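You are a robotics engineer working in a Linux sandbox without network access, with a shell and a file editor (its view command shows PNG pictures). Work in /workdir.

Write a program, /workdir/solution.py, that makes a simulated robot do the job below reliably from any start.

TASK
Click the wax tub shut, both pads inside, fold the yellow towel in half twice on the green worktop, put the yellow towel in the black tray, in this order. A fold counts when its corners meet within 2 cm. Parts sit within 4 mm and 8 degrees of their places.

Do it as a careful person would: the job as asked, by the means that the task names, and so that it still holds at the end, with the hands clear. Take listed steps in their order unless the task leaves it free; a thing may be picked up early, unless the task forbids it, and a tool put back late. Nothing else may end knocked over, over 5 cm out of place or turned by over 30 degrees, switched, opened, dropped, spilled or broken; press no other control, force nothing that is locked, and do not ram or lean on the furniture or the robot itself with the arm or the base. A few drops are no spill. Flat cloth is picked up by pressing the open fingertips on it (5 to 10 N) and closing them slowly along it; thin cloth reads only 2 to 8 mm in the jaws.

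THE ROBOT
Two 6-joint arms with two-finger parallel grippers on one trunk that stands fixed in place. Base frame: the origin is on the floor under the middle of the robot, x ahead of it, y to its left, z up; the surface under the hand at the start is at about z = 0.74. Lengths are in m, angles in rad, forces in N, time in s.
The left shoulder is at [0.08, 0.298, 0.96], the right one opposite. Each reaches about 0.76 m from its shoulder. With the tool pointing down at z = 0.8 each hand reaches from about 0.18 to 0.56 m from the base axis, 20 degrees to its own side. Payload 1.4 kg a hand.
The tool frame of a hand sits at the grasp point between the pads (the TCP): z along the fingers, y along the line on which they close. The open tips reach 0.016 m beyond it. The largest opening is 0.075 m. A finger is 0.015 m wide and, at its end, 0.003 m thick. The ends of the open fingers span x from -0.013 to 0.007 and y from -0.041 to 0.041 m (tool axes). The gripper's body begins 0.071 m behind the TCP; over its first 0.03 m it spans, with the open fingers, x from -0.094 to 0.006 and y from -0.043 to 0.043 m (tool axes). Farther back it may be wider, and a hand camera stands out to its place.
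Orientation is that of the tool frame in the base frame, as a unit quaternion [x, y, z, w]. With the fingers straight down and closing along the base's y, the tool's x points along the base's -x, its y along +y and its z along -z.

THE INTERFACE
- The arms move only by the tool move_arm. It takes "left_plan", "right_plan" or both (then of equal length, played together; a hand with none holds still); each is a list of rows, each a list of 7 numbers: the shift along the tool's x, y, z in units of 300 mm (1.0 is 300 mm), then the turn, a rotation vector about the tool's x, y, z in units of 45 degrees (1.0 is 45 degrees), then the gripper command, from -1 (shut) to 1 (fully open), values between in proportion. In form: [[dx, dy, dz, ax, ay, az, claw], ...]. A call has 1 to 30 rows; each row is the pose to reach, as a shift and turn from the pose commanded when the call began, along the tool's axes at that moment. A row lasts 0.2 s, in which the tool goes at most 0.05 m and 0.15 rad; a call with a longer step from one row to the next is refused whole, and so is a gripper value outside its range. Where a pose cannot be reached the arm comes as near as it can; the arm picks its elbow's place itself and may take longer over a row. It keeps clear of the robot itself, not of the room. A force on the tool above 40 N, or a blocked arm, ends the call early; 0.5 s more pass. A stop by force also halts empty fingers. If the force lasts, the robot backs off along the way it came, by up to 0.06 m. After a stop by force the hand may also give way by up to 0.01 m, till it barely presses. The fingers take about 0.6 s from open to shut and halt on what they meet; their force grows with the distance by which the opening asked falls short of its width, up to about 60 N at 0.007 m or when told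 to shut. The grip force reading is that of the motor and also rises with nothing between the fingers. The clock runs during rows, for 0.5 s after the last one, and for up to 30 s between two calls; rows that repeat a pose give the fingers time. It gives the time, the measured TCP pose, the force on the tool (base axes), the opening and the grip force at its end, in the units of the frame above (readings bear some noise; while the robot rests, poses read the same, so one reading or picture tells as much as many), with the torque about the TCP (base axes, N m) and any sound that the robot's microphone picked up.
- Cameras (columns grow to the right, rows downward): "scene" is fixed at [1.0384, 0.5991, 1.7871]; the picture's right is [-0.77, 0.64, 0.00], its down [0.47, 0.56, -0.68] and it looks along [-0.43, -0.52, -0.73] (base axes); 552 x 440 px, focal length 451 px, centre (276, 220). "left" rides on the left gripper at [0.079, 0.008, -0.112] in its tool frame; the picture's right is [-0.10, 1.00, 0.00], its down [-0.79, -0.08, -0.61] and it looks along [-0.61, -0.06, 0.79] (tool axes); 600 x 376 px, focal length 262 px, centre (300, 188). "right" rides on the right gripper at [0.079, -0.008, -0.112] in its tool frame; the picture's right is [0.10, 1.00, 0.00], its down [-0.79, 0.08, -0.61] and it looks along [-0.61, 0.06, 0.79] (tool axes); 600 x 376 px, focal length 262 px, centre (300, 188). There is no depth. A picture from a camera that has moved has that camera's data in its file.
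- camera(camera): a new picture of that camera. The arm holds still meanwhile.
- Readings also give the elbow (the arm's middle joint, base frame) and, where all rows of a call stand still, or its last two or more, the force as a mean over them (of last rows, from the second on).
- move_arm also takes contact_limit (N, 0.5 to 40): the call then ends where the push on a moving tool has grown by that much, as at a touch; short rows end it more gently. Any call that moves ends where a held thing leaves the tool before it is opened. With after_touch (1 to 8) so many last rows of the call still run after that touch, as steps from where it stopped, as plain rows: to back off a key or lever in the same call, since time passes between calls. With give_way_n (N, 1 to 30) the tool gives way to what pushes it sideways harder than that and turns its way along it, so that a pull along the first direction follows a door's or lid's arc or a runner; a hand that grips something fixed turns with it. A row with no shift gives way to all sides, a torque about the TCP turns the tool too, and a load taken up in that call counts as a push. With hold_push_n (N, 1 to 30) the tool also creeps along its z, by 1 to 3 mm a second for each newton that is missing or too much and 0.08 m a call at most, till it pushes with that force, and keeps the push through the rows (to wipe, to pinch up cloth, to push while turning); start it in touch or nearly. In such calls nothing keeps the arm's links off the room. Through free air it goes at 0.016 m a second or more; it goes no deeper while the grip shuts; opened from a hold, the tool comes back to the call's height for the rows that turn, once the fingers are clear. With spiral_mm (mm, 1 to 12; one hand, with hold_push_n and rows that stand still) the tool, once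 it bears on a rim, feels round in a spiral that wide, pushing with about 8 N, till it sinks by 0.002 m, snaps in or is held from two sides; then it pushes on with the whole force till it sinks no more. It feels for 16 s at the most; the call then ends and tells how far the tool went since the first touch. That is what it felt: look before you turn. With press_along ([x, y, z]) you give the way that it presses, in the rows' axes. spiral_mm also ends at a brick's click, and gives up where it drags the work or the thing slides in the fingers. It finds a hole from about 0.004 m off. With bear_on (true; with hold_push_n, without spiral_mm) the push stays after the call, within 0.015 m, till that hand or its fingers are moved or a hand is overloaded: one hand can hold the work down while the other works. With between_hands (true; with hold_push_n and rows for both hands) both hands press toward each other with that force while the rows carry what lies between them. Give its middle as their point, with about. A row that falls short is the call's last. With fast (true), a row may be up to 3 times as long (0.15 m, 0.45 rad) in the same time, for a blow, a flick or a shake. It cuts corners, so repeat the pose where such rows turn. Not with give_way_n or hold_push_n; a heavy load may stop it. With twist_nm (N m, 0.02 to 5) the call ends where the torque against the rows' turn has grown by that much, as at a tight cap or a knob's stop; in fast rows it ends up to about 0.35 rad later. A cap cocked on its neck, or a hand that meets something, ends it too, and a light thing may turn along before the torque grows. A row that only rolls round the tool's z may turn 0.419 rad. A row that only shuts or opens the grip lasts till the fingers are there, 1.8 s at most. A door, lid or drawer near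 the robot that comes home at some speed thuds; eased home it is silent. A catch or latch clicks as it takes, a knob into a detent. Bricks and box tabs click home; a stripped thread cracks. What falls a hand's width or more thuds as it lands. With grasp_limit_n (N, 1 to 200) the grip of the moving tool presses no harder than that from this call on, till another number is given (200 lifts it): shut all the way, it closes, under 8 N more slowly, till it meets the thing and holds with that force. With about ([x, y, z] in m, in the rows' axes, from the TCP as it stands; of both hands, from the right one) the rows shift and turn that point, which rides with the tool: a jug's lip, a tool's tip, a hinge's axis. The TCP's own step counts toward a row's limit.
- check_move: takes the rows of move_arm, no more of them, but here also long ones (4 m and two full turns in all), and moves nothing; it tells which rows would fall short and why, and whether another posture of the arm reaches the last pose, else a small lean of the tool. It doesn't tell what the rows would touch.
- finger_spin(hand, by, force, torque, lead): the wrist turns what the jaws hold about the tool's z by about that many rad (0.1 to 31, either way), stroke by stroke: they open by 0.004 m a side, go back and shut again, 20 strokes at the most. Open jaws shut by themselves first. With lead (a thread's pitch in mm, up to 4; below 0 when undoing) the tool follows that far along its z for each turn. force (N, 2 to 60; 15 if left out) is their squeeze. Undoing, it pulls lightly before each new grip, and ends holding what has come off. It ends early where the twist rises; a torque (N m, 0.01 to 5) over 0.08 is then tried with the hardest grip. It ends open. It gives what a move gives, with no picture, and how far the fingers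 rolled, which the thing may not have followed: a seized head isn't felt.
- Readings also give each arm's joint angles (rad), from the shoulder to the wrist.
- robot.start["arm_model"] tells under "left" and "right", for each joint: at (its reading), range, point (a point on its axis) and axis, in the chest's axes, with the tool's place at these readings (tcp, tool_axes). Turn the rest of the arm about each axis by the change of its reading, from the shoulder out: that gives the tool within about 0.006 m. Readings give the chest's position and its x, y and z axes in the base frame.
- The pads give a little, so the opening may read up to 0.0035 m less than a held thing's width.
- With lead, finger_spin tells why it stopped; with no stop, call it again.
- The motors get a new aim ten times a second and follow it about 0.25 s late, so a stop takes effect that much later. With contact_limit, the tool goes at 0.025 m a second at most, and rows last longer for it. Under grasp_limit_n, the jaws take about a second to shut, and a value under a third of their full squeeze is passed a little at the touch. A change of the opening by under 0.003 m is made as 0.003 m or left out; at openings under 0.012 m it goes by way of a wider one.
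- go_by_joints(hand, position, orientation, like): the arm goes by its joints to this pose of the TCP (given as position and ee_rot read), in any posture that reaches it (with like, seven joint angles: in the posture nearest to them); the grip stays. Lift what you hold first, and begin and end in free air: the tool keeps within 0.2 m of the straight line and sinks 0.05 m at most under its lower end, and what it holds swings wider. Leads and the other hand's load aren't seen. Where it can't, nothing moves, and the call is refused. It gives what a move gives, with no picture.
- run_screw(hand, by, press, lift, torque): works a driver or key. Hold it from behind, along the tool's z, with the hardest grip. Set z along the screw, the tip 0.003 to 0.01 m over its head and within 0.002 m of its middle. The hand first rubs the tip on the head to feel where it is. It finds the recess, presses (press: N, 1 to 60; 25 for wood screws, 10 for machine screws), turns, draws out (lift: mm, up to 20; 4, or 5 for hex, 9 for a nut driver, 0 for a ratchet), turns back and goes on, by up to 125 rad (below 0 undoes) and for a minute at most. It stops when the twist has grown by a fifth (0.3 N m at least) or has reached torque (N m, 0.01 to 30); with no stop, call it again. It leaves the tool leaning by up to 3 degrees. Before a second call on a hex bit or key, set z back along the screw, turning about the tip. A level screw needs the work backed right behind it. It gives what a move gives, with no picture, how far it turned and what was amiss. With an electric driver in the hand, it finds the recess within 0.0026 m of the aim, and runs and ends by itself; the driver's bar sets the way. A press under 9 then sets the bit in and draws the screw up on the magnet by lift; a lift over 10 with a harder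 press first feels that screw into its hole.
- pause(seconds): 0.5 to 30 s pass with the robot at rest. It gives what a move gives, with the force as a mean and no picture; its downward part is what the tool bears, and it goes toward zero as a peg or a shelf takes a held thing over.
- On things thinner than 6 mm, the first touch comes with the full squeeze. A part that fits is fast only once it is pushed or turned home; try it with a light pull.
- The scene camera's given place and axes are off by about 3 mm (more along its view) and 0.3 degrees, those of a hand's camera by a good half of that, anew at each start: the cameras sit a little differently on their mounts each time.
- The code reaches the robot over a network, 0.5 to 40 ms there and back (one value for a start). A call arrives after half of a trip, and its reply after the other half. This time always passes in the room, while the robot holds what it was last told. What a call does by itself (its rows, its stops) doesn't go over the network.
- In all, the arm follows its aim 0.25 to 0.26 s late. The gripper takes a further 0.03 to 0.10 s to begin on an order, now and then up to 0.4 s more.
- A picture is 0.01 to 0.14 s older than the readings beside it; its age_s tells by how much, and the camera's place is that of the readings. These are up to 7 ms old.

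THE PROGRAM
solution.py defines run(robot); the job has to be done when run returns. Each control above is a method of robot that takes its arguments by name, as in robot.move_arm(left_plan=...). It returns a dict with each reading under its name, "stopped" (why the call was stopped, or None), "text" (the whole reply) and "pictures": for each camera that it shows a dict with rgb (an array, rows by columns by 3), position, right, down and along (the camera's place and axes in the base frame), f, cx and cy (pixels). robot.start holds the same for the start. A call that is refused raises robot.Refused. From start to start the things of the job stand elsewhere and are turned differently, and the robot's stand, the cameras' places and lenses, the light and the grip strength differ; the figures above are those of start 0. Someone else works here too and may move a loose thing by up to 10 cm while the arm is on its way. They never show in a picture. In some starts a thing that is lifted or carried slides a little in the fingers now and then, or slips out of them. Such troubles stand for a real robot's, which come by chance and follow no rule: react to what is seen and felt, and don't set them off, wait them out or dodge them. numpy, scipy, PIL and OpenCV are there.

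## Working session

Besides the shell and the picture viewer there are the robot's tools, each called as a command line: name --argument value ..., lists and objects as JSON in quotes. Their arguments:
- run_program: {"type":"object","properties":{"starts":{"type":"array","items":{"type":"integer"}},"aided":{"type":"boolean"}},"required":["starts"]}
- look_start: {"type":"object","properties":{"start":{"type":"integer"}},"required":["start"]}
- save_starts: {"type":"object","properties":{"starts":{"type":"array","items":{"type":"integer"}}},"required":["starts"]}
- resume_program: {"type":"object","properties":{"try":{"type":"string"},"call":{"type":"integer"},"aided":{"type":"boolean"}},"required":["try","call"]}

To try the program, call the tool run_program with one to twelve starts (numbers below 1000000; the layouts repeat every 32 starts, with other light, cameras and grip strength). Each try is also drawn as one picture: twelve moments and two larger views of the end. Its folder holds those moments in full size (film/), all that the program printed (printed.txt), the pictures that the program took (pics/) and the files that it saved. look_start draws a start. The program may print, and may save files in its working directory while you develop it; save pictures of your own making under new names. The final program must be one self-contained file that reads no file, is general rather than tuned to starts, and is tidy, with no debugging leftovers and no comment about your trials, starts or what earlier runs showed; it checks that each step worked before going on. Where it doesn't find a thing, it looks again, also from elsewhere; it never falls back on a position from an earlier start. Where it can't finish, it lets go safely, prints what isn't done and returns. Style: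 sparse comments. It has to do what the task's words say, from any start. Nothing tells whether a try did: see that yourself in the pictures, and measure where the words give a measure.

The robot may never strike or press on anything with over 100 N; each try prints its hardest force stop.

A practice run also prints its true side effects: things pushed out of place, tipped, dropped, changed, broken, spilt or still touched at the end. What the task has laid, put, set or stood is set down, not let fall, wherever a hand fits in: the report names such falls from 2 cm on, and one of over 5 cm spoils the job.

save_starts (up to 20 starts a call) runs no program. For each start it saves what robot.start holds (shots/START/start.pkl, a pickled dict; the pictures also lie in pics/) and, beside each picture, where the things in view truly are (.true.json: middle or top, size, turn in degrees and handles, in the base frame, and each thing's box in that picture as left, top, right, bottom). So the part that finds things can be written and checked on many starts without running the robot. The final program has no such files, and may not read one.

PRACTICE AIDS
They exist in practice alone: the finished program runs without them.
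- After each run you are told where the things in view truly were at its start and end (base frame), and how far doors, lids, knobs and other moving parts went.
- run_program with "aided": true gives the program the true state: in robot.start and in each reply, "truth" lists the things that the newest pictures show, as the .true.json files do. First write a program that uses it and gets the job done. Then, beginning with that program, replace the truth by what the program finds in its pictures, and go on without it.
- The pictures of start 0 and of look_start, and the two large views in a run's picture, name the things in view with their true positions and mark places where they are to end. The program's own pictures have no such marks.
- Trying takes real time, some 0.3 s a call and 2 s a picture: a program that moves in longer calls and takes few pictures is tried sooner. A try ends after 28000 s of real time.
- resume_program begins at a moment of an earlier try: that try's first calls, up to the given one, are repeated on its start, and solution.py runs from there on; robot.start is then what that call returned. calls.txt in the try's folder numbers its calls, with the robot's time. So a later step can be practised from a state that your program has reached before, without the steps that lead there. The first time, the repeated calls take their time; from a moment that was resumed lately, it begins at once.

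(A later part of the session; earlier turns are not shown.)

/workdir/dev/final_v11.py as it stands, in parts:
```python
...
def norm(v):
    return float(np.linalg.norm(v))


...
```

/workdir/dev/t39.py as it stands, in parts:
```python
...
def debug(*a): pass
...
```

```bash
cd /workdir && python3 dev/t42.py 124,125,126,127,128,129,130,131,132,133,134,136,141,142,143,145,146,148 8 v
```

```text
                Ax1   Ay1   Bx1   By1   Ax2   Ay2   Bx2   By2   Cx2   Cy2    Ax    Ay    Bx    By    Cx    Cy    m1    m2    mS  m2_3  mS_3
{} 23 over 20: [0 0 0 9 5]
125_start429     -5    -1    -1    12    -4    -0     1     5     1    -5    -7    -7     2    -2    11   -15    12    10    20    20    25
136_start1046    -9     7     4    15    -7     7   -12    15   -13     7    -4     4   -10    15    -5     5    15    19    18    27    19
125_start412     -1     2     4    13     1     2    -1     3    -6    -2     1   -10     2    -4     5   -17    14     8    18    22    26
148_start1095    -4    -0    -2    18    -4     1    -8     4    -5     1    -4     4    -8    15    -3     7    18     9    17    25    19
136_start1047    -2     0     2    12     1    -0    -5    11    -6     2     2     0     0    10     4    -6    12    13    16    23    21
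145_start1066    -2     0    -3    14     0     0    -6     5    -3    -2    -1     0    -4     6     6    -7    15     8    16    18    20
125_start434     -3     0    -5    12    -2    -1    -8     4    -4    -5    -2     1    -5     6     3    -8    13     9    16    18    20
125_start431      3    -6    -1    12     4    -5    -6     5    -4    -4     3    -2    -7     7     1    -6    12    14    15    19    18
mean           -3.2   0.5   0.5  12.2  -1.7   0.6  -5.4   6.2  -5.2  -2.0  -1.3   0.0  -3.9   7.1   1.3  -5.4  12.8  10.8  14.8  20.2  19.1
sd              4.7   2.6   2.7   2.2   3.9   2.5   4.2   3.0   3.4   3.2   2.6   3.4   3.2   4.4   3.8   5.1   2.5   3.3   2.0   2.8   2.2
{'notub': 1, 'scoop': 0.45, 'sink': 0.2} 5 over 20: [1 0 1 3 1]
126_start449      1    -2     6    21     1    -2    -2   -14    -9   -16    -1     0    -2    -9     2   -21    22    18    21    27    30
126_start452     -6    -2   -11    14    -5    -2   -12    10    -6     1    -5   -15   -11     4    -2    -9    18    16    20    18    20
126_start447     -3     2    -1    10    -2     2    -4     8    -4    -2    -1     2    -1    11     3    -4    10    10    16    18    18
126_start461    -11     1     1     7    -8     1    -8     8    -7    -5     0     1    -5     6     0    -8    11    13    15    25    19
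126_start444     -0    -1    -4     8    -0    -1   -11     2    -7   -10     1    -1    -6     4     0    -9     9    12    14    24    19
mean           -3.9  -0.3  -1.8  12.1  -2.9  -0.3  -7.6   2.7  -6.5  -6.3  -1.2  -2.6  -5.0   3.2   0.6 -10.2  14.0  13.8  17.2  22.3  21.2
sd              4.3   1.7   5.6   5.1   3.2   1.6   3.8   8.7   1.5   5.9   2.0   6.3   3.5   6.6   1.7   5.7   5.0   2.8   2.8   3.7   4.7
{'notub': 1, 'sink': 0.25} 4 over 20: [0 0 0 2 1]
126_start450     -1     0    -4    11     1    -1    -4     0    -2    -9     0     1    -3     4     4   -10    12     9    16    19    19
126_start445     -4    -1    -2     9    -4     0    -4    -1    -2   -12     0    -1     0     0     6   -14     9    12    15    23    24
126_start474     -3     4     2    10    -1     4    -5    16    -8     8    -1    -1    -8    12    -3    -1    10    17    15    21    18
126_start453     -3     4     0    10    -1     4    -7     9    -6    -0    -4     4    -6     9    -1    -3    10    11    13    18    17
mean           -3.0   2.1  -0.8  10.1  -1.3   1.9  -5.0   6.1  -4.6  -3.2  -1.2   0.8  -4.2   6.2   1.5  -7.0  10.4  12.4  14.7  20.5  19.6
sd              1.2   2.4   2.3   0.8   1.8   2.3   1.2   6.7   2.6   7.8   1.6   2.0   3.0   4.6   3.6   5.2   1.0   2.6   1.0   2.0   2.4
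{'notub': 1, 'scoop': 0.45} 3 over 20: [0 0 0 2 1]
126_start451     -2    -3    -2     9    -3    -4    -9     3    -8    -8    -1     1    -9     7    -3    -7     9    11    15    21    19
126_start448     -2     1    -0     7     0     1    -0     8    -1    -3    -4    -7    -2     0     3   -14     7    11    15    17    21
126_start446     -2     3     7    14    -1     3     2     5    -5    -1    -1     0     3     6     5    -7    16     9    13    21    20
mean           -1.7   0.6   1.5  10.0  -1.1   0.2  -2.4   5.2  -4.7  -3.9  -2.0  -2.0  -2.7   4.3   1.7  -9.3  10.6  10.3  14.4  19.7  20.0
sd              0.1   2.5   4.0   3.1   1.2   2.8   4.5   2.2   2.6   2.7   1.4   3.6   4.9   3.1   3.4   3.3   3.8   0.8   0.9   1.7   1.2
{'notub': 1} 12 over 20: [2 0 0 8 2]
134_start497      6    -3     1    12     7    -4    -1     4    -1    -8     4     0    -1     6     5    -8    12    12    15    22    21
134_start480     -4     1     5    13    -3     0    -7     7    -7    -3    -3     1    -1     8     3    -6    14    10    15    22    20
134_start479     -1     0     3     8     0     0    -5     6   -10    -5    -1     3    -7     9    -4    -5     8    11    14    22    18
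134_start493     -6    -0     3     9    -4    -0     1     7     0    -3    -3     1     1    12     7    -1     9    10    14    18    17
134_start506     -3     1    10    16    -3     2    -1     9   -11     2    -1     2     0     9     0    -5    19    13    14    21    19
134_start484     -1    -1    -0     8    -0    -1   -10     4    -8    -3     0     0    -9     7    -4    -6     8    11    14    22    19
134_start495    -12     5    -3    12    -7     5   -12    10    -9     3    -3     0   -10     7    -4    -4    13    16    13    19    18
134_start477     -3     0    14    17    -3     1     4     6    -6     1    -1     2     3    12     3     0    22    11    12    21    18
mean           -3.1   0.8   5.1  12.9  -1.9   0.8  -3.7   5.7  -7.6  -1.7  -1.4   1.3  -3.2   7.8  -0.2  -4.2  14.5  11.5  12.6  21.3  18.8
sd              4.1   2.1   5.1   3.2   3.6   2.3   4.7   2.2   3.9   3.1   2.1   1.1   4.0   2.4   3.7   2.1   4.6   2.0   2.3   1.9   1.1
```

```bash
cd /workdir && ls -R runs/149_start1107 | head -40; cat runs/149_start1107/printed.txt; tail -5 runs/149_start1107/calls.txt | cut -c1-300; ls dev | head -100
```

```text
runs/149_start1107:
calls.txt
film
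film.png
pics
printed.txt
solution.py

runs/149_start1107/film:
00_0s.png
01_33s.png
02_51s.png
03_84s.png
04_108s.png
05_152s.png
06_182s.png
07_213s.png
08_227s.png
09_275s.png
10_284s.png
11_291s.png

runs/149_start1107/pics:
000_left.json
000_left.png
000_right.json
000_right.png
000_scene.json
000_scene.png
001_scene.json
001_scene.png
002_left.json
002_left.png
003_right.json
003_right.png
006_left.json
006_left.png
007_right.json
007_right.png
011_left.json
240 286.3 s move_arm
241 288.6 s move_arm
242 290.8 s move_arm
243 290.8 s camera
244 290.9 s camera
a1.py
a2.py
a3.py
a4.py
a5.py
a6.py
a7.pkl
a7.py
a8.py
a9.py
a_core_v2.py
a_core_v3.py
a_core_v4.py
a_core_v5.py
al.py
b_vision_v4.py
b_vision_v5.py
base0.py
bias.py
c.sh
c0.py
c_tub_v2.py
c_tub_v3.py
c_tub_v4.py
c_tub_v5.py
cases.txt
comb.py
cr.py
cre.pkl
cre.py
cre2.py
cz.py
d2.py
d3.py
d_towel_before.py
d_towel_final_v1.py
d_towel_final_v2.py
d_towel_hooks.py
d_towel_v1.py
d_towel_v2.py
d_towel_v3.py
d_towel_v4.py
d_towel_v5.py
d_towel_v6.py
dbg.py
dv.py
e1.py
e2.py
e3.py
e4.py
e5.py
e6.py
e7.py
e8.py
e9.py
ed.py
ey.py
f1.py
f1s.py
f1t.py
f2.npy
f2.pkl
f2.py
f2s.py
f2t.py
f3.py
f4.py
f5.py
f6.py
f7.py
final.py
final_v1.py
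final_v10.py
final_v11.py
final_v2.py
final_v3.py
final_v5.py
final_v7.py
final_v8.py
final_v9.py
fr.py
g.sh
g1.py
gw.py
h1.py
h2.py
h3.py
h4.py
hd.py
hp.py
kin.py
l2.py
lagstat.py
ld.py
lib.py
lidstat.py
mc.py
mc2.py
old_core.py
old_vision.py
```

```bash
cd /workdir && cat src/a_core.py
```

```text
"""Put two wax pads in their tub, click its lid shut, fold the towel twice and lay it in the tray."""
from contextlib import suppress
from itertools import product

import cv2
import numpy as np
from scipy.optimize import least_squares
from scipy.spatial.transform import Rotation

TABLE = 0.74
CLOTH = TABLE + 0.004
UP = np.array([0.0, 0.0, 1.0])
OPEN = 0.075
TIP = np.array([0.002, 0.0, 0.016])
JOINTS = [0, 1, 3, 4, 5, 6]
# Per joint: the lag that friction causes, the play in the gears (rad) and the stiffness (N m / rad).
LAG = np.array([0.006, 0.022, 0.015, 0.011, 0.007, 0.009])
PLAY = np.array([0.0033, 0.0017, 0.0004, 0.0008, 0.0016, 0.0019])
STIFF = np.array([80.0, 80.0, 80.0, 40.0, 10.0, 10.0])
CARRY = TABLE + 0.105
RIM, LID_SEAT = 0.064, 0.052
TRAY, TRAY_RIM = 0.26, 0.04
GRIP_HEIGHT = {"pad": 0.007, "lid": 0.0045}
SQUEEZE = {"pad": 25, "lid": 45}
# By layers of cloth: what the jaws have to read at the first grip, the second and so on.
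LEAST_WIDTHS = {1: (0.0018, 0.0018, 0.0014), 2: (0.005, 0.005, 0.004), 4: (0.0127, 0.0124, 0.012, 0.011, 0.0096, 0.0077)}
# Grips on the folded towel: how far before the middle of its fold, how much is taken in, and the hand's tilt.
STACK_GRIPS = [(0.028, 0.058, 0.26), (0.028, 0.068, 0.2), (0.016, 0.058, 0.26), (0.04, 0.064, 0.22)]
# Round things as cylinders: radius, bottom, top.
SHAPES = {
    "pad": [(0.0225, 0.001, 0.016)],
    "lid": [(0.030, 0.0, 0.015)],
    "tub": [(0.027, 0.0, 0.064), (0.029, 0.049, 0.051)],
    "mouth": [(0.0247, RIM, RIM)],
}
KINDS = ("pad", "lid", "tub")


class Trouble(Exception):
    """The job can't be finished."""


    """A step failed and is worth another try."""


def rot(v):
    return Rotation.from_rotvec(v).as_matrix()


def rotvec(R):
    return Rotation.from_matrix(R).as_rotvec()


def norm(v):
    return float(np.linalg.norm(v))


def unit(v):
    return np.asarray(v, float) / max(norm(v), 1e-9)


def at(p, z):
    return np.array([p[0], p[1], z], float)


def heading(v):
    return float(np.arctan2(v[1], v[0]))


def way(angle):
    return np.array([np.cos(angle), np.sin(angle), 0.0])


def facing(yaw, tilt=0.0, toward=None):
    """Fingers down, the camera looking along yaw; the fingers lean by tilt toward a heading."""
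    lean = np.cross(way(yaw if toward is None else toward), UP)
    return rot(lean * tilt) @ rot(UP * yaw) @ np.diag([-1.0, 1.0, -1.0])


class Arm:
    """Kinematics of one arm; offsets and shift take the motors' readings to the hand's true pose."""

    def __init__(self, name, start):
        model = start["arm_model"][name]
        chest = np.array(start["chest position"])
        self.name = name
        self.side = 1 if name == "left" else -1
        self.zero = np.array(model["at"])[JOINTS]
        self.low, self.high = np.array(model["range"])[JOINTS].T
        self.low[2] = 0.38
        self.points = np.array(model["point"])[JOINTS] + chest
        self.axes = np.array([unit(model["axis"][j]) for j in JOINTS])
        self.tcp = np.array(model["tcp"]) + chest
        self.frame = Rotation.from_matrix(np.array(model["tool_axes"]).T).as_matrix()
        self.base = at(self.points[0], 0)
        self.offsets, self.shift = np.zeros(6), np.zeros(3)
        self.opening = OPEN
        self.q = self.zero
        self.update(start)
        self.sent, self.adrift = self.motor, False

    def update(self, reply):
        q = np.array(reply[self.name + "_joint angles"])[JOINTS]
        p, _, J = self.chain(q)
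        self.motor = q + np.linalg.pinv(J[:3]) @ (reply[self.name + "_position"] - p)
        self.q = np.clip(self.q, self.motor - PLAY, self.motor + PLAY)
        self.width, self.squeeze = reply[self.name + "_grip_width"], reply[self.name + "_grip_force"]
        self.force = np.array(reply.get(self.name + "_mean force", reply[self.name + "_contact_force"]))

    @property
    def p(self):
        return self.fk(self.q)[0]

    @property
    def R(self):
        return self.fk(self.q)[1]

    def chain(self, q):
        """The TCP's pose as the robot reckons it, and its Jacobian."""
        R, t = np.eye(3), np.zeros(3)
        points, axes = np.zeros((6, 3)), np.zeros((6, 3))
        for i, turn in enumerate(rot(self.axes * (q - self.zero)[:, None])):
            points[i], axes[i] = R @ self.points[i] + t, R @ self.axes[i]
            t = t + R @ (self.points[i] - turn @ self.points[i])
            R = R @ turn
        p = R @ self.tcp + t
        return p, R @ self.frame, np.vstack([np.cross(axes, p - points).T, axes.T])

    def fk(self, q):
        """The true pose of the point between the fingertips, and its Jacobian."""
        p, R, J = self.chain(q + self.offsets)
        J[:3] += np.cross(J[3:].T, R @ TIP).T
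        return p + R @ TIP + self.shift, R, J

    def ik(self, p, R, q):
        weight = np.array([1, 1, 1, 0.3, 0.3, 0.3])
        for _ in range(40):
            now_p, now_R, J = self.fk(q)
            error = np.r_[p - now_p, rotvec(R @ now_R.T)] * weight
            if norm(error) < 2e-5:
                break
            J = J * weight[:, None]
            step = J.T @ np.linalg.solve(J @ J.T + 2e-5 * np.eye(6), error)
            stuck = np.where(step > 0, q >= self.high, q <= self.low)
            if stuck.any():
                step = np.linalg.lstsq(J * ~stuck, error, rcond=1e-3)[0]
            q = np.clip(q + step * min(1, 0.3 / max(np.abs(step).max(), 1e-9)), self.low, self.high)
        return q, norm(error)

    def bend(self, p, R, margin=0.08):
        """The elbow's angle at a pose; 0 if the pose is out of reach."""
        q, error = self.ik(p, R, np.array([-self.bearing(p), 0.7, 1.4, 0.8, 1.57, 0.0]))
        return q[2] * (error < 3e-4 and np.all(q > self.low + margin) and np.all(q < self.high - margin))

    def leaning(self, p, R, toward):
        """Leans an orientation toward a heading till the arm gets to p without stretching."""
        for tilt in np.radians(np.arange(0, 37, 4)):
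            leant = rot(np.cross(way(toward), UP) * tilt) @ R
            if self.bend(p, leant) > 0.8:
                break
        return leant

    def lag(self, q):
        """How far each joint trails its command; the shoulder's friction grows with its load."""
        lag = LAG + PLAY
        lag[1] += 0.045 * (norm(self.chain(q)[0][:2] - self.base[:2]) - 0.4)
        return lag

    def bearing(self, p):
        return heading(np.asarray(p)[:2] - self.base[:2])


class Rig:
    """Moves the soft arms; commands lead each joint by its friction lag."""

    def __init__(self, robot):
        self.robot = robot
        self.left, self.right = Arm("left", robot.start), Arm("right", robot.start)
        self.arms = (self.left, self.right)
        self.scene_fix = np.zeros(6)
        self.reply = robot.start
        self.snapped, self.rested = False, True

    def take(self, reply):
        self.reply, self.rested = reply, False
        self.snapped |= "snap" in str(reply.get("heard"))
        for arm in self.arms:
            arm.update(reply)

    def play(self, plans, **options):
        """plans: for each arm, rows of (joint angles, opening). Returns why it stopped early, if it did."""
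        rows = {arm: [(arm.sent, arm.opening)] for arm in plans}
        for i in range(len(next(iter(plans.values())))):
            now = {arm: np.clip(plan[i][0], arm.low + 0.01, arm.high - 0.01) for arm, plan in plans.items()}
            ends = [(arm.chain(rows[arm][-1][0]), arm.chain(q)) for arm, q in now.items()]
            parts = 1 + int(max(max(norm(a[0] - b[0]) / 0.045, norm(rotvec(a[1].T @ b[1])) / 0.14) for a, b in ends))
            for arm, q in now.items():
                rows[arm] += [(part, plans[arm][i][1]) for part in np.linspace(rows[arm][-1][0], q, parts + 1)[1:]]
        for first in range(1, len(next(iter(rows.values()))), 30):
            call = {}
            for arm in rows:
                p0, R0, _ = arm.chain(arm.sent)
                call[arm.name + "_plan"] = []
                for q, opening in rows[arm][first:first + 30]:
                    p, R, _ = arm.chain(q)
                    row = np.r_[R0.T @ (p - p0) / 0.3, rotvec(R0.T @ R) / (np.pi / 4), np.clip(2 * opening / OPEN - 1, -1, 1)]
                    call[arm.name + "_plan"].append(row.tolist())
            self.take(self.robot.move_arm(**call, **options))
            stop = self.reply["stopped"] or ("out of reach" if "out of reach" in self.reply["text"] else None)
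            for arm in rows:
                arm.sent, arm.opening = rows[arm][first:first + 30][-1]
            if stop:
                for arm in rows:
                    arm.sent, arm.opening, arm.adrift = arm.motor, rows[arm][first][1], True
                return stop
        return None

    def anchor(self, arm):
        """Rows count from the last command, which is unknown once a call has ended early; this sets it anew."""
        p, R, _ = arm.chain(arm.sent)
        with suppress(self.robot.Refused):
            self.take(self.robot.go_by_joints(hand=arm.name, position=p.tolist(), like=np.insert(arm.sent, 2, 0).tolist(),
                                              orientation=Rotation.from_matrix(R).as_quat().tolist()))
            arm.adrift = False
            debug('anchored', mm(arm.chain(arm.motor)[0] - p))

    def move(self, paths, step=0.03, hold=1, opening=None, **options):
        """paths: for each arm, the same number of (fingertip position, orientation) waypoints."""
        for arm in paths:
            if arm.adrift and arm.p[2] > TABLE + 0.085:
                self.anchor(arm)
        poses = {arm: [] for arm in paths}
        last = {arm: (arm.p, arm.R) for arm in paths}
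        for i in range(len(next(iter(paths.values())))):
            turns = {arm: rotvec(last[arm][1].T @ paths[arm][i][1]) for arm in paths}
            parts = 1 + int(max(max(norm(paths[a][i][0] - last[a][0]) / step, norm(turns[a]) / min(0.13, 6 * step))
                                for a in paths))
            for arm in paths:
                p0, R0 = last[arm]
                for t in np.arange(1, parts + 1) / parts:
                    poses[arm].append((p0 + (paths[arm][i][0] - p0) * t, R0 @ rot(turns[arm] * t)))
                last[arm] = paths[arm][i]
        plans = {}
        for arm in paths:
            q, reached, lead, plan = arm.q, arm.q, np.zeros(6), []
            for p, R in poses[arm]:
                q, error = arm.ik(p, R, q)
                if error > 0.02:
                    raise Again("a place is out of reach")
                moved = np.abs(q - reached) > 0.003
                lead = np.where(moved, np.sign(q - reached), lead)
                reached = np.where(moved, q, reached)
                plan.append((q + lead * arm.lag(q), arm.opening if opening is None else opening))
            plans[arm] = plan + plan[-1:] * hold
        return self.play(plans, **options)

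    def creep(self, aims):
        """Eases the joints' commands over to these angles."""
        rows = 2 + int(max(np.max(np.abs(aim - arm.motor) - arm.lag(arm.q)) for arm, aim in aims.items()).clip(0) / 0.01)
        plans = {}
        for arm, aim in aims.items():
            taut = arm.motor + np.clip(aim - arm.motor, -0.7 * arm.lag(arm.q), 0.7 * arm.lag(arm.q))
            plans[arm] = [(q, arm.opening) for q in np.linspace(taut, aim, rows)]
        return self.play(plans)

    def settle(self, goals, across=0.001, height=0.002, tries=6):
        """Creeps up on fingertip positions: the shoulder sets the height, the wrist the rest; the elbow is too jerky."""
        last = {arm: np.zeros(6) for arm in goals}
        for _ in range(tries):
            aims = {}
            for arm, goal in goals.items():
                p, _, J = arm.fk(arm.q)
                error, step = goal - p, np.zeros(6)
                if abs(error[2]) > height:
                    step[[1, 3, 4]] = np.linalg.lstsq(J[:3, [1, 3, 4]], error, rcond=0.02)[0]
                elif norm(error[:2]) > across:
                    step[3:5] = np.linalg.lstsq(J[:2, 3:5], error[:2], rcond=0.02)[0]
                step = np.clip(step, -0.08, 0.08) * (np.abs(step) > 0.002)
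                if step.any():
                    fresh = arm.q + step + np.sign(step) * arm.lag(arm.q) * np.where(step * last[arm] < 0, 0.75, 0.9)
                    further = arm.sent + np.sign(step) * np.clip(np.abs(step), 0.0035, 0.012)
                    aims[arm] = np.where(step == 0, arm.motor, np.where(step * last[arm] > 0, further, fresh))
                last[arm] = step
            if not aims or self.creep(aims):
                break

    def allows(self, arm, poses):
        """Whether the arm gets to these poses, one after another, clear of the robot itself."""
        if not all(arm.bend(p, R) for p, R in poses):
            return False
        if min((p - 0.13 * R[:, 2])[0] for p, R in poses) > 0.33:
            return True
        p0, R0, _ = arm.chain(arm.sent)
        q, rows = arm.q, []
        for p, R in poses:
            q = arm.ik(p - [0.01, 0, 0.012], R, q)[0]
            p, R, _ = arm.chain(q)
            rows.append(np.r_[R0.T @ (p - p0) / 0.3, rotvec(R0.T @ R) / (np.pi / 4), 1].tolist())
        return "fall short" not in self.robot.check_move(**{arm.name + "_plan": rows})["text"]

    def bearing_on(self, arm, force):
        """Joint commands that make the fingertips push with this force where they stand."""
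        give = arm.fk(arm.q)[2][:3].T @ force / STIFF
        return arm.motor + give + np.clip(give, -LAG, LAG)

    def grip(self, arms, opening, rows=3, **options):
        return self.play({arm: [(arm.motor, w) for w in np.linspace(arm.opening, opening, rows + 1)[1:]] + [(arm.motor, opening)]
                          for arm in arms}, **options)

    def park(self, arms, opening=None):
        """Takes the hands up and aside, out of the scene camera's way."""
        paths = {}
        for arm in arms:
            above = at(arm.p, max(arm.p[2], TABLE + 0.12))
            aside = np.array([0.29, arm.side * 0.38, 0.93])
            if norm(arm.p - aside) > 0.03:
                paths[arm] = [(above, arm.leaning(above, arm.R, arm.bearing(above))), (aside, facing(0))]
        if paths:
            self.move(paths, step=0.04, opening=opening)

    def slide(self, arm, p, R, shift, opening):
        """Presses the fingertips on a thing and slides it along the worktop."""
        self.move({arm: [(p + shift / 2 + UP * 0.07, R), (p + UP * 0.03, R)]}, opening=opening)
        self.move({arm: [(p, R), (p + shift, R)]}, step=0.006)
        self.move({arm: [(p + shift + UP * 0.07, R)]})

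    def look(self, arm=None):
        if arm and not self.rested:
            # A hand comes to rest later than its readings do.
            self.take(self.robot.pause(seconds=0.7))
            self.rested = True
        name = arm.name if arm else "scene"
        return View(self.robot.camera(camera=name)["pictures"][name], arm, self.scene_fix)

    def seek(self, finder, name):
        """What finder makes of the scene camera's view or, failing that, of the hands' views from above."""
        for arm, y in ((None, 0), (None, 0), (self.right, -0.35), (self.right, -0.1), (self.left, 0.1)):
            self.park(self.arms)
            if arm:
                self.move({arm: [(np.array([0.28, y, 0.98]), facing(0))]}, step=0.04)
            found = finder(self.look(arm))
            if found is not None:
                return found
        raise Trouble(f"the {name} can't be found")
```

```bash
cd /workdir && for s in 1105 1107; do echo $s; awk '{printf "%s:%s:%s ", $1,$2,substr($4,1,1)}' runs/149_start$s/calls.txt | cut -c1100-; echo; ls runs/149_start$s/pics | grep png | tail -42 | tr '\n' ' '; done
```

```text
1105
111.0:c 111:111.0:c 112:114.8:m 113:116.0:p 114:116.0:c 115:117.4:m 116:118.7:p 117:118.7:c 118:120.1:m 119:121.3:p 120:121.3:c 121:123.1:m 122:124.2:m 123:126.0:m 124:127.3:m 125:128.5:p 126:128.5:c 127:132.8:m 128:134.1:p 129:134.1:c 130:135.7:m 131:136.9:p 132:136.9:c 133:138.3:m 134:139.3:m 135:140.2:m 136:141.3:m 137:142.4:m 138:143.7:p 139:143.7:c 140:144.6:m 141:145.6:m 142:146.5:m 143:148.0:m 144:149.2:m 145:150.4:p 146:150.4:c 147:154.1:m 148:154.1:c 149:154.2:c 150:154.2:c 151:157.8:m 152:159.0:p 153:159.0:c 154:159.1:c 155:160.2:m 156:161.4:p 157:161.4:c 158:161.5:c 159:162.7:m 160:163.8:m 161:165.6:m 162:166.5:m 163:168.5:m 164:169.4:m 165:176.0:m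 166:176.9:m 167:178.3:m 168:179.9:m 169:182.7:m 170:183.4:g 171:184.1:g 172:185.7:m 173:185.7:c 174:185.7:c 175:189.1:m 176:190.3:p 177:190.4:c 178:190.4:c 179:191.6:m 180:193.2:m 181:194.8:m 182:198.6:m 183:198.6:c 184:198.7:c 185:198.7:c 186:201.5:m 187:202.7:p 188:202.7:c 189:203.9:m 190:205.1:p 191:205.1:c 192:206.3:m 193:207.4:m 194:208.5:m 195:210.3:m 196:211.2:m 197:214.8:m 198:215.7:m 199:217.0:m 200:220.4:m 201:220.4:c 202:220.4:c 203:224.0:m 204:225.2:p 205:225.2:c 206:226.6:m 207:228.9:m 208:231.9:m 209:231.9:c 210:232.0:c 211:234.8:m 212:236.0:p 213:236.0:c 214:237.2:m 215:238.4:p 216:238.4:c 217:239.4:m 218:240.5:m 219:241.6:m 220:243.8:m 221:244.7:m 222:249.4:m 223:250.3:m 224:251.7:m 225:255.3:m 226:257.0:m 227:259.7:m 228:259.8:c 229:259.8:c 230:262.8:m 231:264.0:p 232:264.0:c 233:265.2:m 234:266.4:p 235:266.4:c 236:267.4:m 237:268.3:m 238:270.4:m 239:271.4:m 240:275.5:m 241:276.4:m 242:277.7:m 243:279.3:m 244:279.3:c 245:283.7:m 246:283.7:c 247:285.3:m 248:285.3:c 249:292.1:m 250:294.4:m 251:296.2:m 252:296.2:c 253:296.2:c 

119_left.png 125_left.png 134_left.png 137_left.png 141_left.png 148_left.png 151_left.png 155_left.png 163_left.png 170_left.png 173_scene.png 174_scene.png 175_scene.png 178_left.png 179_right.png 182_left.png 183_right.png 201_scene.png 202_scene.png 205_left.png 206_right.png 212_scene.png 213_scene.png 214_scene.png 217_right.png 220_right.png 231_scene.png 232_scene.png 235_right.png 239_scene.png 240_scene.png 243_right.png 246_right.png 260_scene.png 261_scene.png 264_right.png 267_right.png 277_scene.png 279_scene.png 281_scene.png 285_scene.png 286_scene.png 1107
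26.6:m 110:127.6:m 111:128.5:m 112:129.4:m 113:130.7:m 114:131.7:m 115:132.8:m 116:134.0:p 117:134.0:c 118:135.0:m 119:136.3:m 120:139.2:m 121:140.4:p 122:140.4:c 123:143.7:m 124:144.9:p 125:144.9:c 126:146.4:m 127:147.6:p 128:147.6:c 129:149.1:m 130:150.3:p 131:150.3:c 132:152.3:m 133:153.4:m 134:154.9:m 135:156.2:m 136:157.4:p 137:157.5:c 138:160.9:m 139:162.1:p 140:162.1:c 141:163.8:m 142:165.0:p 143:165.0:c 144:166.4:m 145:167.7:m 146:168.6:m 147:169.7:m 148:170.9:m 149:172.1:p 150:172.1:c 151:173.1:m 152:174.0:m 153:175.1:m 154:176.0:m 155:177.6:m 156:178.6:m 157:179.8:p 158:179.8:c 159:182.3:m 160:182.3:c 161:182.4:c 162:182.4:c 163:186.2:m 164:187.4:p 165:187.4:c 166:187.5:c 167:188.7:m 168:189.9:p 169:189.9:c 170:189.9:c 171:191.1:m 172:192.2:m 173:193.3:m 174:194.3:m 175:195.2:m 176:196.7:m 177:197.7:m 178:206.6:m 179:207.5:m 180:209.1:m 181:211.8:m 182:213.4:m 183:213.4:c 184:213.4:c 185:216.8:m 186:218.1:p 187:218.1:c 188:218.1:c 189:219.3:m 190:220.9:m 191:222.4:m 192:226.4:m 193:226.4:c 194:226.5:c 195:226.6:c 196:229.1:m 197:230.3:p 198:230.3:c 199:231.5:m 200:232.7:p 201:232.8:c 202:233.9:m 203:235.1:m 204:236.2:m 205:237.1:m 206:238.8:m 207:239.7:m 208:243.1:m 209:244.0:m 210:245.3:m 211:248.5:m 212:248.5:c 213:248.5:c 214:252.1:m 215:253.3:p 216:253.3:c 217:254.7:m 218:257.1:m 219:259.9:m 220:259.9:c 221:260.0:c 222:262.6:m 223:263.8:p 224:263.8:c 225:265.2:m 226:266.4:p 227:266.4:c 228:267.4:m 229:269.5:m 230:270.4:m 231:274.8:m 232:275.7:m 233:277.0:m 234:278.4:m 235:278.4:c 236:282.8:m 237:282.8:c 238:284.4:m 239:284.4:c 240:286.3:m 241:288.6:m 242:290.8:m 243:290.8:c 244:290.9:c 

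108_left.png 117_left.png 120_left.png 124_left.png 137_left.png 143_left.png 147_left.png 150_left.png 153_left.png 160_left.png 164_left.png 167_left.png 175_left.png 184_left.png 186_scene.png 187_scene.png 188_scene.png 191_left.png 192_right.png 195_left.png 196_right.png 211_scene.png 212_scene.png 215_left.png 216_right.png 222_scene.png 223_scene.png 224_scene.png 227_right.png 230_right.png 242_scene.png 243_scene.png 246_right.png 250_scene.png 251_scene.png 254_right.png 257_right.png 266_scene.png 268_scene.png 270_scene.png 274_scene.png 275_scene.png 
```

View /workdir/runs/149_start1107/film.png

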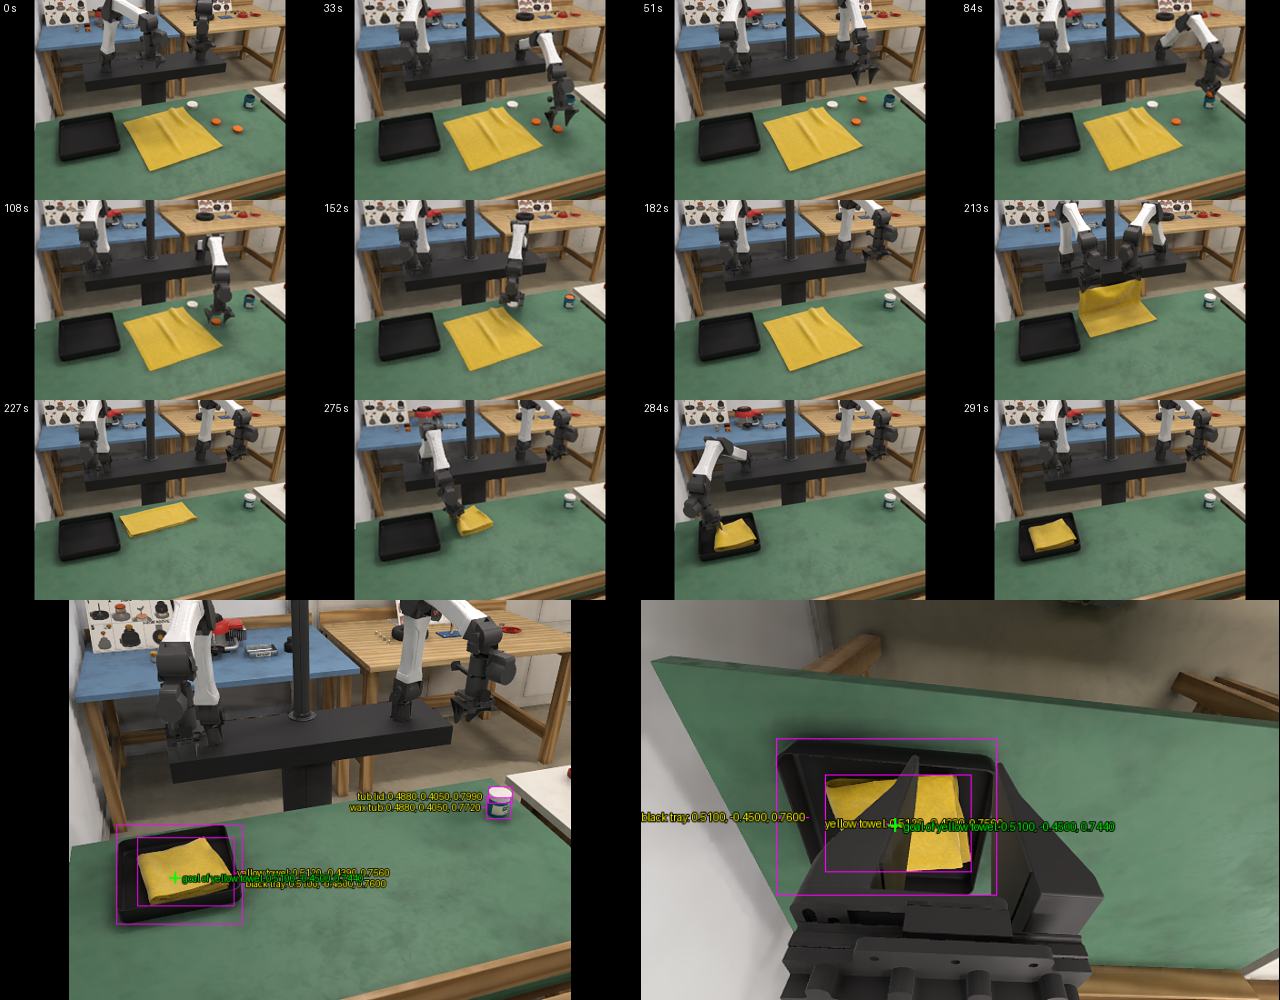

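```bash
cd /workdir && cat > solution.py <<'E'
import numpy as np
def run(robot):
    r = robot.camera(camera="scene")
    for t in r["truth"]:
        if t["name"] == "yellow towel":
            print((np.array(t["own_corners"]) * 1000).round().astype(int).tolist())
E
```

```text
(no output)
```

resume_program --try "149_start1107" --call 195 --aided true

```text
start 1107: the program ran to its end; ended at 227 s after 1 calls; force stops 0; side effects: none; picture: runs/150_start1107/film.png
truly, at the start (base frame, m): wax tub middle [0.488, 0.405, 0.772], turned 141.0 degrees; wax pad middle [0.659, 0.24, 0.748], turned 0.0 degrees; wax pad middle [0.575, 0.167, 0.748], turned 83.0 degrees; tub lid middle [0.394, 0.114, 0.747], turned 21.0 degrees; yellow towel middle [0.594, -0.083, 0.744], its own corners [[0.394, 0.059, 0.744], [0.442, -0.28, 0.743], [0.796, -0.234, 0.745], [0.744, 0.118, 0.744]], 98% lying open; green worktop top [0.652, -0.1, 0.74], turned -90.0 degrees; black tray top [0.51, -0.45, 0.744], turned -90.0 degrees
truly, at the end (base frame, m): wax tub middle [0.488, 0.405, 0.772], turned 141.0 degrees; wax pad middle [0.488, 0.406, 0.777], turned -56.0 degrees; wax pad middle [0.487, 0.405, 0.793], turned 112.0 degrees; tub lid middle [0.488, 0.405, 0.799], turned 4.0 degrees; yellow towel middle [0.459, -0.099, 0.746], its own corners [[0.52, 0.089, 0.757], [0.564, -0.259, 0.756], [0.567, -0.267, 0.745], [0.523, 0.088, 0.744]], 52% lying open; green worktop top [0.652, -0.1, 0.74], turned -90.0 degrees; black tray top [0.51, -0.45, 0.744], turned -90.0 degrees; black tray middle [0.51, -0.45, 0.76], turned -90.0 degrees
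[[520, 89, 757], [564, -259, 756], [567, -267, 745], [523, 88, 744]]
```

resume_program --try "149_start1107" --call 221 --aided true

```text
start 1107: the program ran to its end; ended at 260 s after 1 calls; force stops 0; side effects: none; picture: runs/151_start1107/film.png
truly, at the start (base frame, m): wax tub middle [0.488, 0.405, 0.772], turned 141.0 degrees; wax pad middle [0.659, 0.24, 0.748], turned 0.0 degrees; wax pad middle [0.575, 0.167, 0.748], turned 83.0 degrees; tub lid middle [0.394, 0.114, 0.747], turned 21.0 degrees; yellow towel middle [0.594, -0.083, 0.744], its own corners [[0.394, 0.059, 0.744], [0.442, -0.28, 0.743], [0.796, -0.234, 0.745], [0.744, 0.118, 0.744]], 98% lying open; green worktop top [0.652, -0.1, 0.74], turned -90.0 degrees; black tray top [0.51, -0.45, 0.744], turned -90.0 degrees
truly, at the end (base frame, m): wax tub middle [0.488, 0.405, 0.772], turned 141.0 degrees; tub lid middle [0.488, 0.405, 0.799], turned 4.0 degrees; yellow towel middle [0.473, -0.142, 0.752], its own corners [[0.545, -0.044, 0.749], [0.533, -0.036, 0.752], [0.535, -0.046, 0.76], [0.546, -0.045, 0.743]], 27% lying open; green worktop top [0.652, -0.1, 0.74], turned -90.0 degrees; black tray top [0.51, -0.45, 0.744], turned -90.0 degrees; black tray middle [0.51, -0.45, 0.76], turned -90.0 degrees
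[[545, -44, 749], [533, -36, 752], [535, -46, 760], [546, -45, 743]]
```

resume_program --try "149_start1105" --call 185 --aided true

```text
start 1105: the program ran to its end; ended at 199 s after 1 calls; force stops 0; side effects: none; picture: runs/152_start1105/film.png
truly, at the start (base frame, m): wax tub middle [0.53, 0.262, 0.772], turned 104.0 degrees; wax pad middle [0.428, 0.327, 0.748], turned 67.0 degrees; wax pad middle [0.315, 0.404, 0.748], turned 23.0 degrees; tub lid middle [0.322, 0.304, 0.747], turned -85.0 degrees; yellow towel middle [0.539, 0.043, 0.744], its own corners [[0.351, 0.201, 0.744], [0.371, -0.142, 0.743], [0.728, -0.124, 0.745], [0.704, 0.231, 0.744]], 98% lying open; green worktop top [0.602, 0.0, 0.74], turned -90.0 degrees; black tray top [0.46, -0.35, 0.744], turned -90.0 degrees; black tray middle [0.46, -0.35, 0.76], turned -90.0 degrees
truly, at the end (base frame, m): wax tub middle [0.533, 0.261, 0.772], turned 105.0 degrees; wax pad middle [0.534, 0.26, 0.777], turned 158.0 degrees; wax pad middle [0.533, 0.261, 0.793], turned 97.0 degrees; tub lid middle [0.533, 0.261, 0.799], turned 9.0 degrees; yellow towel middle [0.405, 0.024, 0.746], its own corners [[0.482, 0.203, 0.753], [0.5, -0.142, 0.757], [0.501, -0.151, 0.745], [0.484, 0.206, 0.744]], 51% lying open; green worktop top [0.602, 0.0, 0.74], turned -90.0 degrees; black tray top [0.46, -0.35, 0.744], turned -90.0 degrees; black tray middle [0.46, -0.35, 0.76], turned -90.0 degrees
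[[482, 203, 753], [500, -142, 757], [501, -151, 745], [484, 206, 744]]
```

resume_program --try "149_start1105" --call 210 --aided true

```text
start 1105: the program ran to its end; ended at 232 s after 1 calls; force stops 0; side effects: none; picture: runs/153_start1105/film.png
truly, at the start (base frame, m): wax tub middle [0.53, 0.262, 0.772], turned 104.0 degrees; wax pad middle [0.428, 0.327, 0.748], turned 67.0 degrees; wax pad middle [0.315, 0.404, 0.748], turned 23.0 degrees; tub lid middle [0.322, 0.304, 0.747], turned -85.0 degrees; yellow towel middle [0.539, 0.043, 0.744], its own corners [[0.351, 0.201, 0.744], [0.371, -0.142, 0.743], [0.728, -0.124, 0.745], [0.704, 0.231, 0.744]], 98% lying open; green worktop top [0.602, 0.0, 0.74], turned -90.0 degrees; black tray top [0.46, -0.35, 0.744], turned -90.0 degrees; black tray middle [0.46, -0.35, 0.76], turned -90.0 degrees
truly, at the end (base frame, m): wax tub middle [0.533, 0.261, 0.772], turned 105.0 degrees; tub lid middle [0.533, 0.261, 0.799], turned 9.0 degrees; yellow towel middle [0.422, -0.057, 0.753], its own corners [[0.502, 0.027, 0.749], [0.495, 0.043, 0.748], [0.495, 0.035, 0.759], [0.503, 0.03, 0.743]], 26% lying open; green worktop top [0.602, 0.0, 0.74], turned -90.0 degrees; black tray top [0.46, -0.35, 0.744], turned -90.0 degrees; black tray middle [0.46, -0.35, 0.76], turned -90.0 degrees
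[[502, 27, 749], [495, 43, 748], [495, 35, 759], [503, 30, 743]]
```

```bash
cd /workdir && cp dev/final_v11.py solution.py && cat > dev/t43.py <<'E'
import sys,glob,re,numpy as np
np.set_printoptions(precision=1,suppress=True,linewidth=250)
R=[]
for d in sorted(sum([glob.glob('/workdir/runs/%s_*'%a) for a in sys.argv[1].split(',')],[])):
    try: T=open(d+'/debug.txt').read()
    except: continue
    G=lambda tag:[np.array(eval(x),float) for x in re.findall(r'TOWEL %s (\[\[.*\]\])'%tag,T)]
    if not (G('FOLD1') and G('FOLD2') and G('STOWED')): continue
    v=(re.findall(r'VARIANT (.*)',T) or [''])[0]
    if 'scoop' in v or 'sink' in v: continue
    F1,F2,S=G('FOLD1')[-1],G('FOLD2')[-1],G('STOWED')[-1]
    l=F1[3,:2]-F1[2,:2]; l/=np.linalg.norm(l); M=np.array([[l[1],-l[0]],l])
    rel=lambda C,M=M:((C[:3]-C[3])[:,:2]@M.T)
    st=T[T.index('MARK stow'):]
    Gs=lambda tag:[np.array(eval(x),float) for x in re.findall(r'TOWEL %s (\[\[.*\]\])'%tag,st)]
    I=np.eye(2)
    w=re.findall(r'lift \| r tip .* w ([\d.]+)',st)
    row=np.r_[rel(F2)[:,1],rel(Gs('lift')[-1])[:,1],rel(Gs('over')[-1],I)[:,1],rel(Gs('mid')[-1],I)[:,1],rel(S,I)[:,1],float(w[-1]),st.count('PROBE')]
    R.append(row); print(d[14:].ljust(14),' | '.join(' '.join('%4.0f'%x for x in row[i:i+3]) for i in range(0,15,3)),row[15:],re.findall(r'trailing ([\d.]+)',st))
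R=np.array(R); print(R.mean(0)); print(R.std(0))
E
python3 dev/t43.py 124,125,126,127,128,129,130,131,132,133,134,136,141,142,143,145,146,148
```

```text
125_start412      2    3   -2 |    1    3   -2 |  -10   -3  -16 |  -10   -3  -15 |  -10   -4  -17 [11.6  0. ] ['99.9']
125_start413      3    4    0 |    3    4    0 |   -4    0  -11 |   -4    1  -11 |   -4    1  -10 [11.  0.] ['94.7']
125_start414      2    3   -6 |    2    3   -6 |    3    6   -7 |    3    5   -7 |    3    5   -7 [14.  0.] ['103.1']
125_start415     -0    7   -1 |   -0    7   -2 |   -3    4   -8 |   -3    4   -8 |   -3    4   -9 [12.2  0. ] ['109.7']
125_start428      2   12    1 |    2   11   -0 |    0   10   -3 |    0   10   -2 |    0   10   -4 [13.4  0. ] ['98.2']
125_start429     -0    5   -5 |   -0    5   -5 |   -6   -1  -14 |   -6   -1  -14 |   -7   -2  -15 [11.  0.] ['109.2']
125_start430      3    4   -3 |    3    4   -4 |    4    7   -5 |    3    6   -6 |    3    6   -6 [13.  0.] ['104.6']
125_start431     -5    5   -4 |   -5    5   -4 |   -2    8   -4 |   -2    6   -5 |   -2    7   -6 [12.8  0. ] ['102.0']
125_start432      0    5   -5 |    0    5   -5 |    1    6   -4 |    0    7   -4 |    1    8   -5 [13.7  0. ] ['112.8', '104.4']
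125_start433      1    4   -2 |   -0    4   -3 |    1    7   -5 |    1    7   -4 |    2    7   -4 [13.8  0. ] ['112.3', '105.7']
125_start434     -1    4   -5 |   -1    4   -5 |    1    6   -8 |    0    6   -8 |    1    6   -8 [14.6  0. ] ['107.0']
125_start435     -2    6   -4 |   -2    6   -4 |    1    9   -3 |    1    9   -3 |    1    8   -6 [14.  0.] ['99.9']
134_start476      2    5   -1 |    3    5    0 |    2    7   -3 |    2    7   -4 |    2    7   -4 [13.  1.] ['101.1']
134_start477      1    6    1 |    1    7    1 |    3   12    1 |    3   12    1 |    2   12    0 [12.5  2. ] ['92.0']
134_start479      0    6   -5 |    0    7   -6 |    3    9   -4 |    3    9   -5 |    3    9   -5 [14.1  1. ] ['102.3']
134_start480      0    7   -3 |    0    7   -3 |    1    8   -6 |    1    8   -5 |    1    8   -6 [12.9  1. ] ['103.8']
134_start481     -3    3   -4 |   -2    3   -4 |    0    6   -2 |    0    6   -2 |    0    6   -3 [13.5  1. ] ['95.7']
134_start484     -1    4   -3 |   -2    3   -5 |    0    8   -3 |    0    7   -4 |    0    7   -6 [13.  1.] ['110.0']
134_start493     -0    7   -3 |   -1    7   -2 |    1   11   -1 |    1   12    0 |    1   12   -1 [12.6  2. ] ['98.4']
134_start494      3    7    3 |    3    7    3 |    3    8   -3 |    3    7   -4 |    3    7   -4 [13.  1.] ['101.9']
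134_start495      5   10    3 |    5   10    2 |    1    8   -3 |    0    7   -4 |    0    7   -4 [14.5  1. ] ['111.7']
134_start497     -4    4   -8 |   -2    4   -8 |    0    6   -7 |    0    5   -8 |    0    6   -8 [13.2  1. ] ['101.1']
134_start499      3    2   -1 |    4    3   -1 |    3    4   -3 |    2    3   -4 |    2    3   -4 [13.6  1. ] ['96.4']
134_start506      2    9    2 |    2    8    1 |    2    9   -4 |    3    9   -3 |    2    9   -5 [14.3  1. ] ['98.3']
136_start1043    -2    5   -6 |   -2    4   -6 |    0   10   -2 |    0   10   -3 |    0   10   -3 [13.  1.] ['103.7']
136_start1046     7   15    7 |    6   14    6 |    5   17    7 |    4   16    6 |    4   15    5 [12.5  2. ] ['88.5']
136_start1047    -0   11    2 |   -1   11    1 |    0    9   -6 |    0   10   -6 |    0   10   -6 [13.4  2. ] ['96.9']
141_start1066     3    8    0 |    3    8    0 |    1    9   -3 |    1    9   -3 |    1    9   -4 [13.4  1. ] ['109.8']
145_start1066     0    5   -2 |    0    5   -2 |    0    6   -8 |   -1    5   -8 |    0    6   -7 [13.4  1. ] ['107.3']
145_start1081    -3    7   -4 |   -3    6   -4 |   -2    8   -4 |   -2    8   -4 |   -2    8   -5 [13.7  1. ] ['104.7']
145_start553      4   10    2 |    3   10    1 |    4   12    2 |    4   12    1 |    4   12    1 [12.4  2. ] ['93.5']
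148_start1056     1    6   -1 |    1    5   -2 |    2   10   -1 |    2    9   -3 |    2    8   -5 [12.5  3. ] ['101.4']
148_start1095     1    4    1 |    2    5    2 |    4   15    8 |    4   15    7 |    4   15    7 [13.  2.] ['94.5']
148_start220     -2    6   -4 |   -2    6   -4 |    1    9   -3 |    0    9   -4 |    0    9   -4 [13.7  1. ] ['97.1']
148_start307      2    3   -7 |    2    3   -7 |    4    7   -4 |    3    6   -5 |    3    6   -6 [13.2  1. ] ['100.9']
[ 0.7  6.  -1.9  0.6  6.  -2.2  0.7  7.6 -4.   0.5  7.4 -4.3  0.5  7.3 -5.  13.1  0.9]
[2.4 2.8 3.2 2.3 2.6 3.1 3.  3.8 4.6 2.9 3.8 4.3 2.9 3.9 4.3 0.8 0.8]
```

```bash
cd /workdir && cat > dev/t44.py <<'E'
import sys,glob,re,numpy as np
np.set_printoptions(precision=1,suppress=True,linewidth=250)
R=[]
for d in sorted(sum([glob.glob('/workdir/runs/%s_*'%a) for a in sys.argv[1].split(',')],[])):
    try: T=open(d+'/debug.txt').read()
    except: continue
    G=lambda tag:[np.array(eval(x),float) for x in re.findall(r'TOWEL %s (\[\[.*\]\])'%tag,T)]
    if not (G('FOLD1') and G('FOLD2') and G('STOWED')): continue
    v=(re.findall(r'VARIANT (.*)',T) or [''])[0]
    if 'scoop' in v or 'sink' in v: continue
    st=T[T.index('MARK stow'):]
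    if float(re.findall(r'lift \| r tip .* w ([\d.]+)',st)[-1])<12.0: continue
    F1,F2,S=G('FOLD1')[-1],G('FOLD2')[-1],G('STOWED')[-1]
    l=F1[3,:2]-F1[2,:2]; l/=np.linalg.norm(l); M=np.array([[l[1],-l[0]],l])
    R.append(np.r_[M@(F1[0]-F1[3])[:2],M@(F1[1]-F1[2])[:2],((F2[:3]-F2[3])[:,:2]@M.T).ravel(),(S[:3]-S[3])[:,:2].ravel()])
R=np.array(R); print(len(R)); print(R.mean(0)); print(R.std(0))
rng=np.random.default_rng(0)
N=200000
Z=rng.multivariate_normal(np.zeros(16),np.cov(R.T),N)/np.sqrt(rng.chisquare(7,N)/7)[:,None]+R.mean(0)
def pw(X):
    C=np.concatenate([X.reshape(-1,3,2),np.zeros((len(X),1,2))],1)
    return np.max([np.linalg.norm(C[:,i]-C[:,j],axis=1) for i in range(4) for j in range(i)],0)
def ev(s,ax,dx,dy):
    X=Z.copy()
    X[:,[1,3]]+=s; X[:,[0,2]]+=ax
    for o in (4,10):
        X[:,o+1]+=s; X[:,o+3]+=dy-s; X[:,o+5]+=dy; X[:,[o+2,o+4]]+=dx; X[:,[o,o+2]]+=ax
    m1=np.maximum(np.hypot(X[:,0],X[:,1]),np.hypot(X[:,2],X[:,3]))>20; m2=pw(X[:,4:10])>20; ms=pw(X[:,10:])>20
    return 100*np.array([m1.mean(),m2.mean(),ms.mean(),(m1|m2|ms).mean()])
print('now',ev(0,0,0,0))
out=[((s,ax,dx,dy),ev(s,ax,dx,dy)) for s in (-1,0,1,2,3) for ax in (0,1,2,3) for dx in (0,1.5,3) for dy in (0,-1.5,-3)]
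for k in (3,2):
    for a,b in sorted(out,key=lambda x:x[1][k])[:6]: print(a,b)
    print()
E
python3 dev/t44.py 124,125,126,127,128,129,130,131,132,133,134,136,141,142,143,145,146,148; grep -c . runs/134_start477/debug.txt; diff <(sed -n '/def first_fold/,/def take_side/p' runs/134_start477/solution.py) <(sed -n '/def first_fold/,/def take_side/p' src/d_towel.py)
```

```text
32
[-3.2  0.6  2.  12.3 -1.7  0.6 -5.3  6.2 -6.4 -1.9 -1.1  1.2 -4.2  8.2  0.1 -4.1]
[4.6 2.5 4.5 2.6 3.9 2.5 4.3 2.8 3.7 3.2 2.1 1.7 3.3 2.7 3.2 3.4]
now [5.  3.4 2.  8.2]
(-1, 0, 3, -1.5) [3.8 2.2 2.6 6.7]
(-1, 0, 3, -3) [3.8 2.1 2.7 6.7]
(-1, 1, 3, -1.5) [4.3 2.1 2.2 6.8]
(-1, 1, 3, -3) [4.3 2.  2.3 6.8]
(-1, 0, 1.5, -3) [3.8 2.4 2.6 6.9]
(-1, 0, 1.5, -1.5) [3.8 2.7 2.6 7. ]

(2, 3, 1.5, 0) [13.5  2.   0.9 14.7]
(3, 2, 1.5, 0) [16.   1.8  0.9 17.1]
(3, 3, 1.5, 0) [18.2  2.   0.9 19.3]
(2, 2, 1.5, 0) [11.7  1.9  0.9 12.9]
(2, 3, 3, 0) [13.5  1.7  1.  14.5]
(3, 1, 1.5, 0) [14.3  1.8  1.  15.4]

75
10c10
<         def near_corner(hold, view):
---
>         def near_corner(hold, view, slack):
12c12
<             found = find_corner(view.towel_border(), hold.edge + side * inset, [-ahead, side], 0.1)
---
>             found = find_corner(view.towel_border(), hold.edge + side * inset, [-ahead, side], 0.1, slack)
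23c23,24
<         shifts += [(foot - middle) @ left - half - 0.05 for foot in find_round(scene, "tub")]
---
>         tubs = find_round(scene, "lid", TABLE + LID_SEAT) or self.tub.known("tub")
>         shifts += [(foot - middle) @ left - half - 0.05 for foot in tubs]
38c39
<         self.lay(holds, 1, -0.03, 0.03)
---
>         self.lay(holds, 1, 0.0)
```

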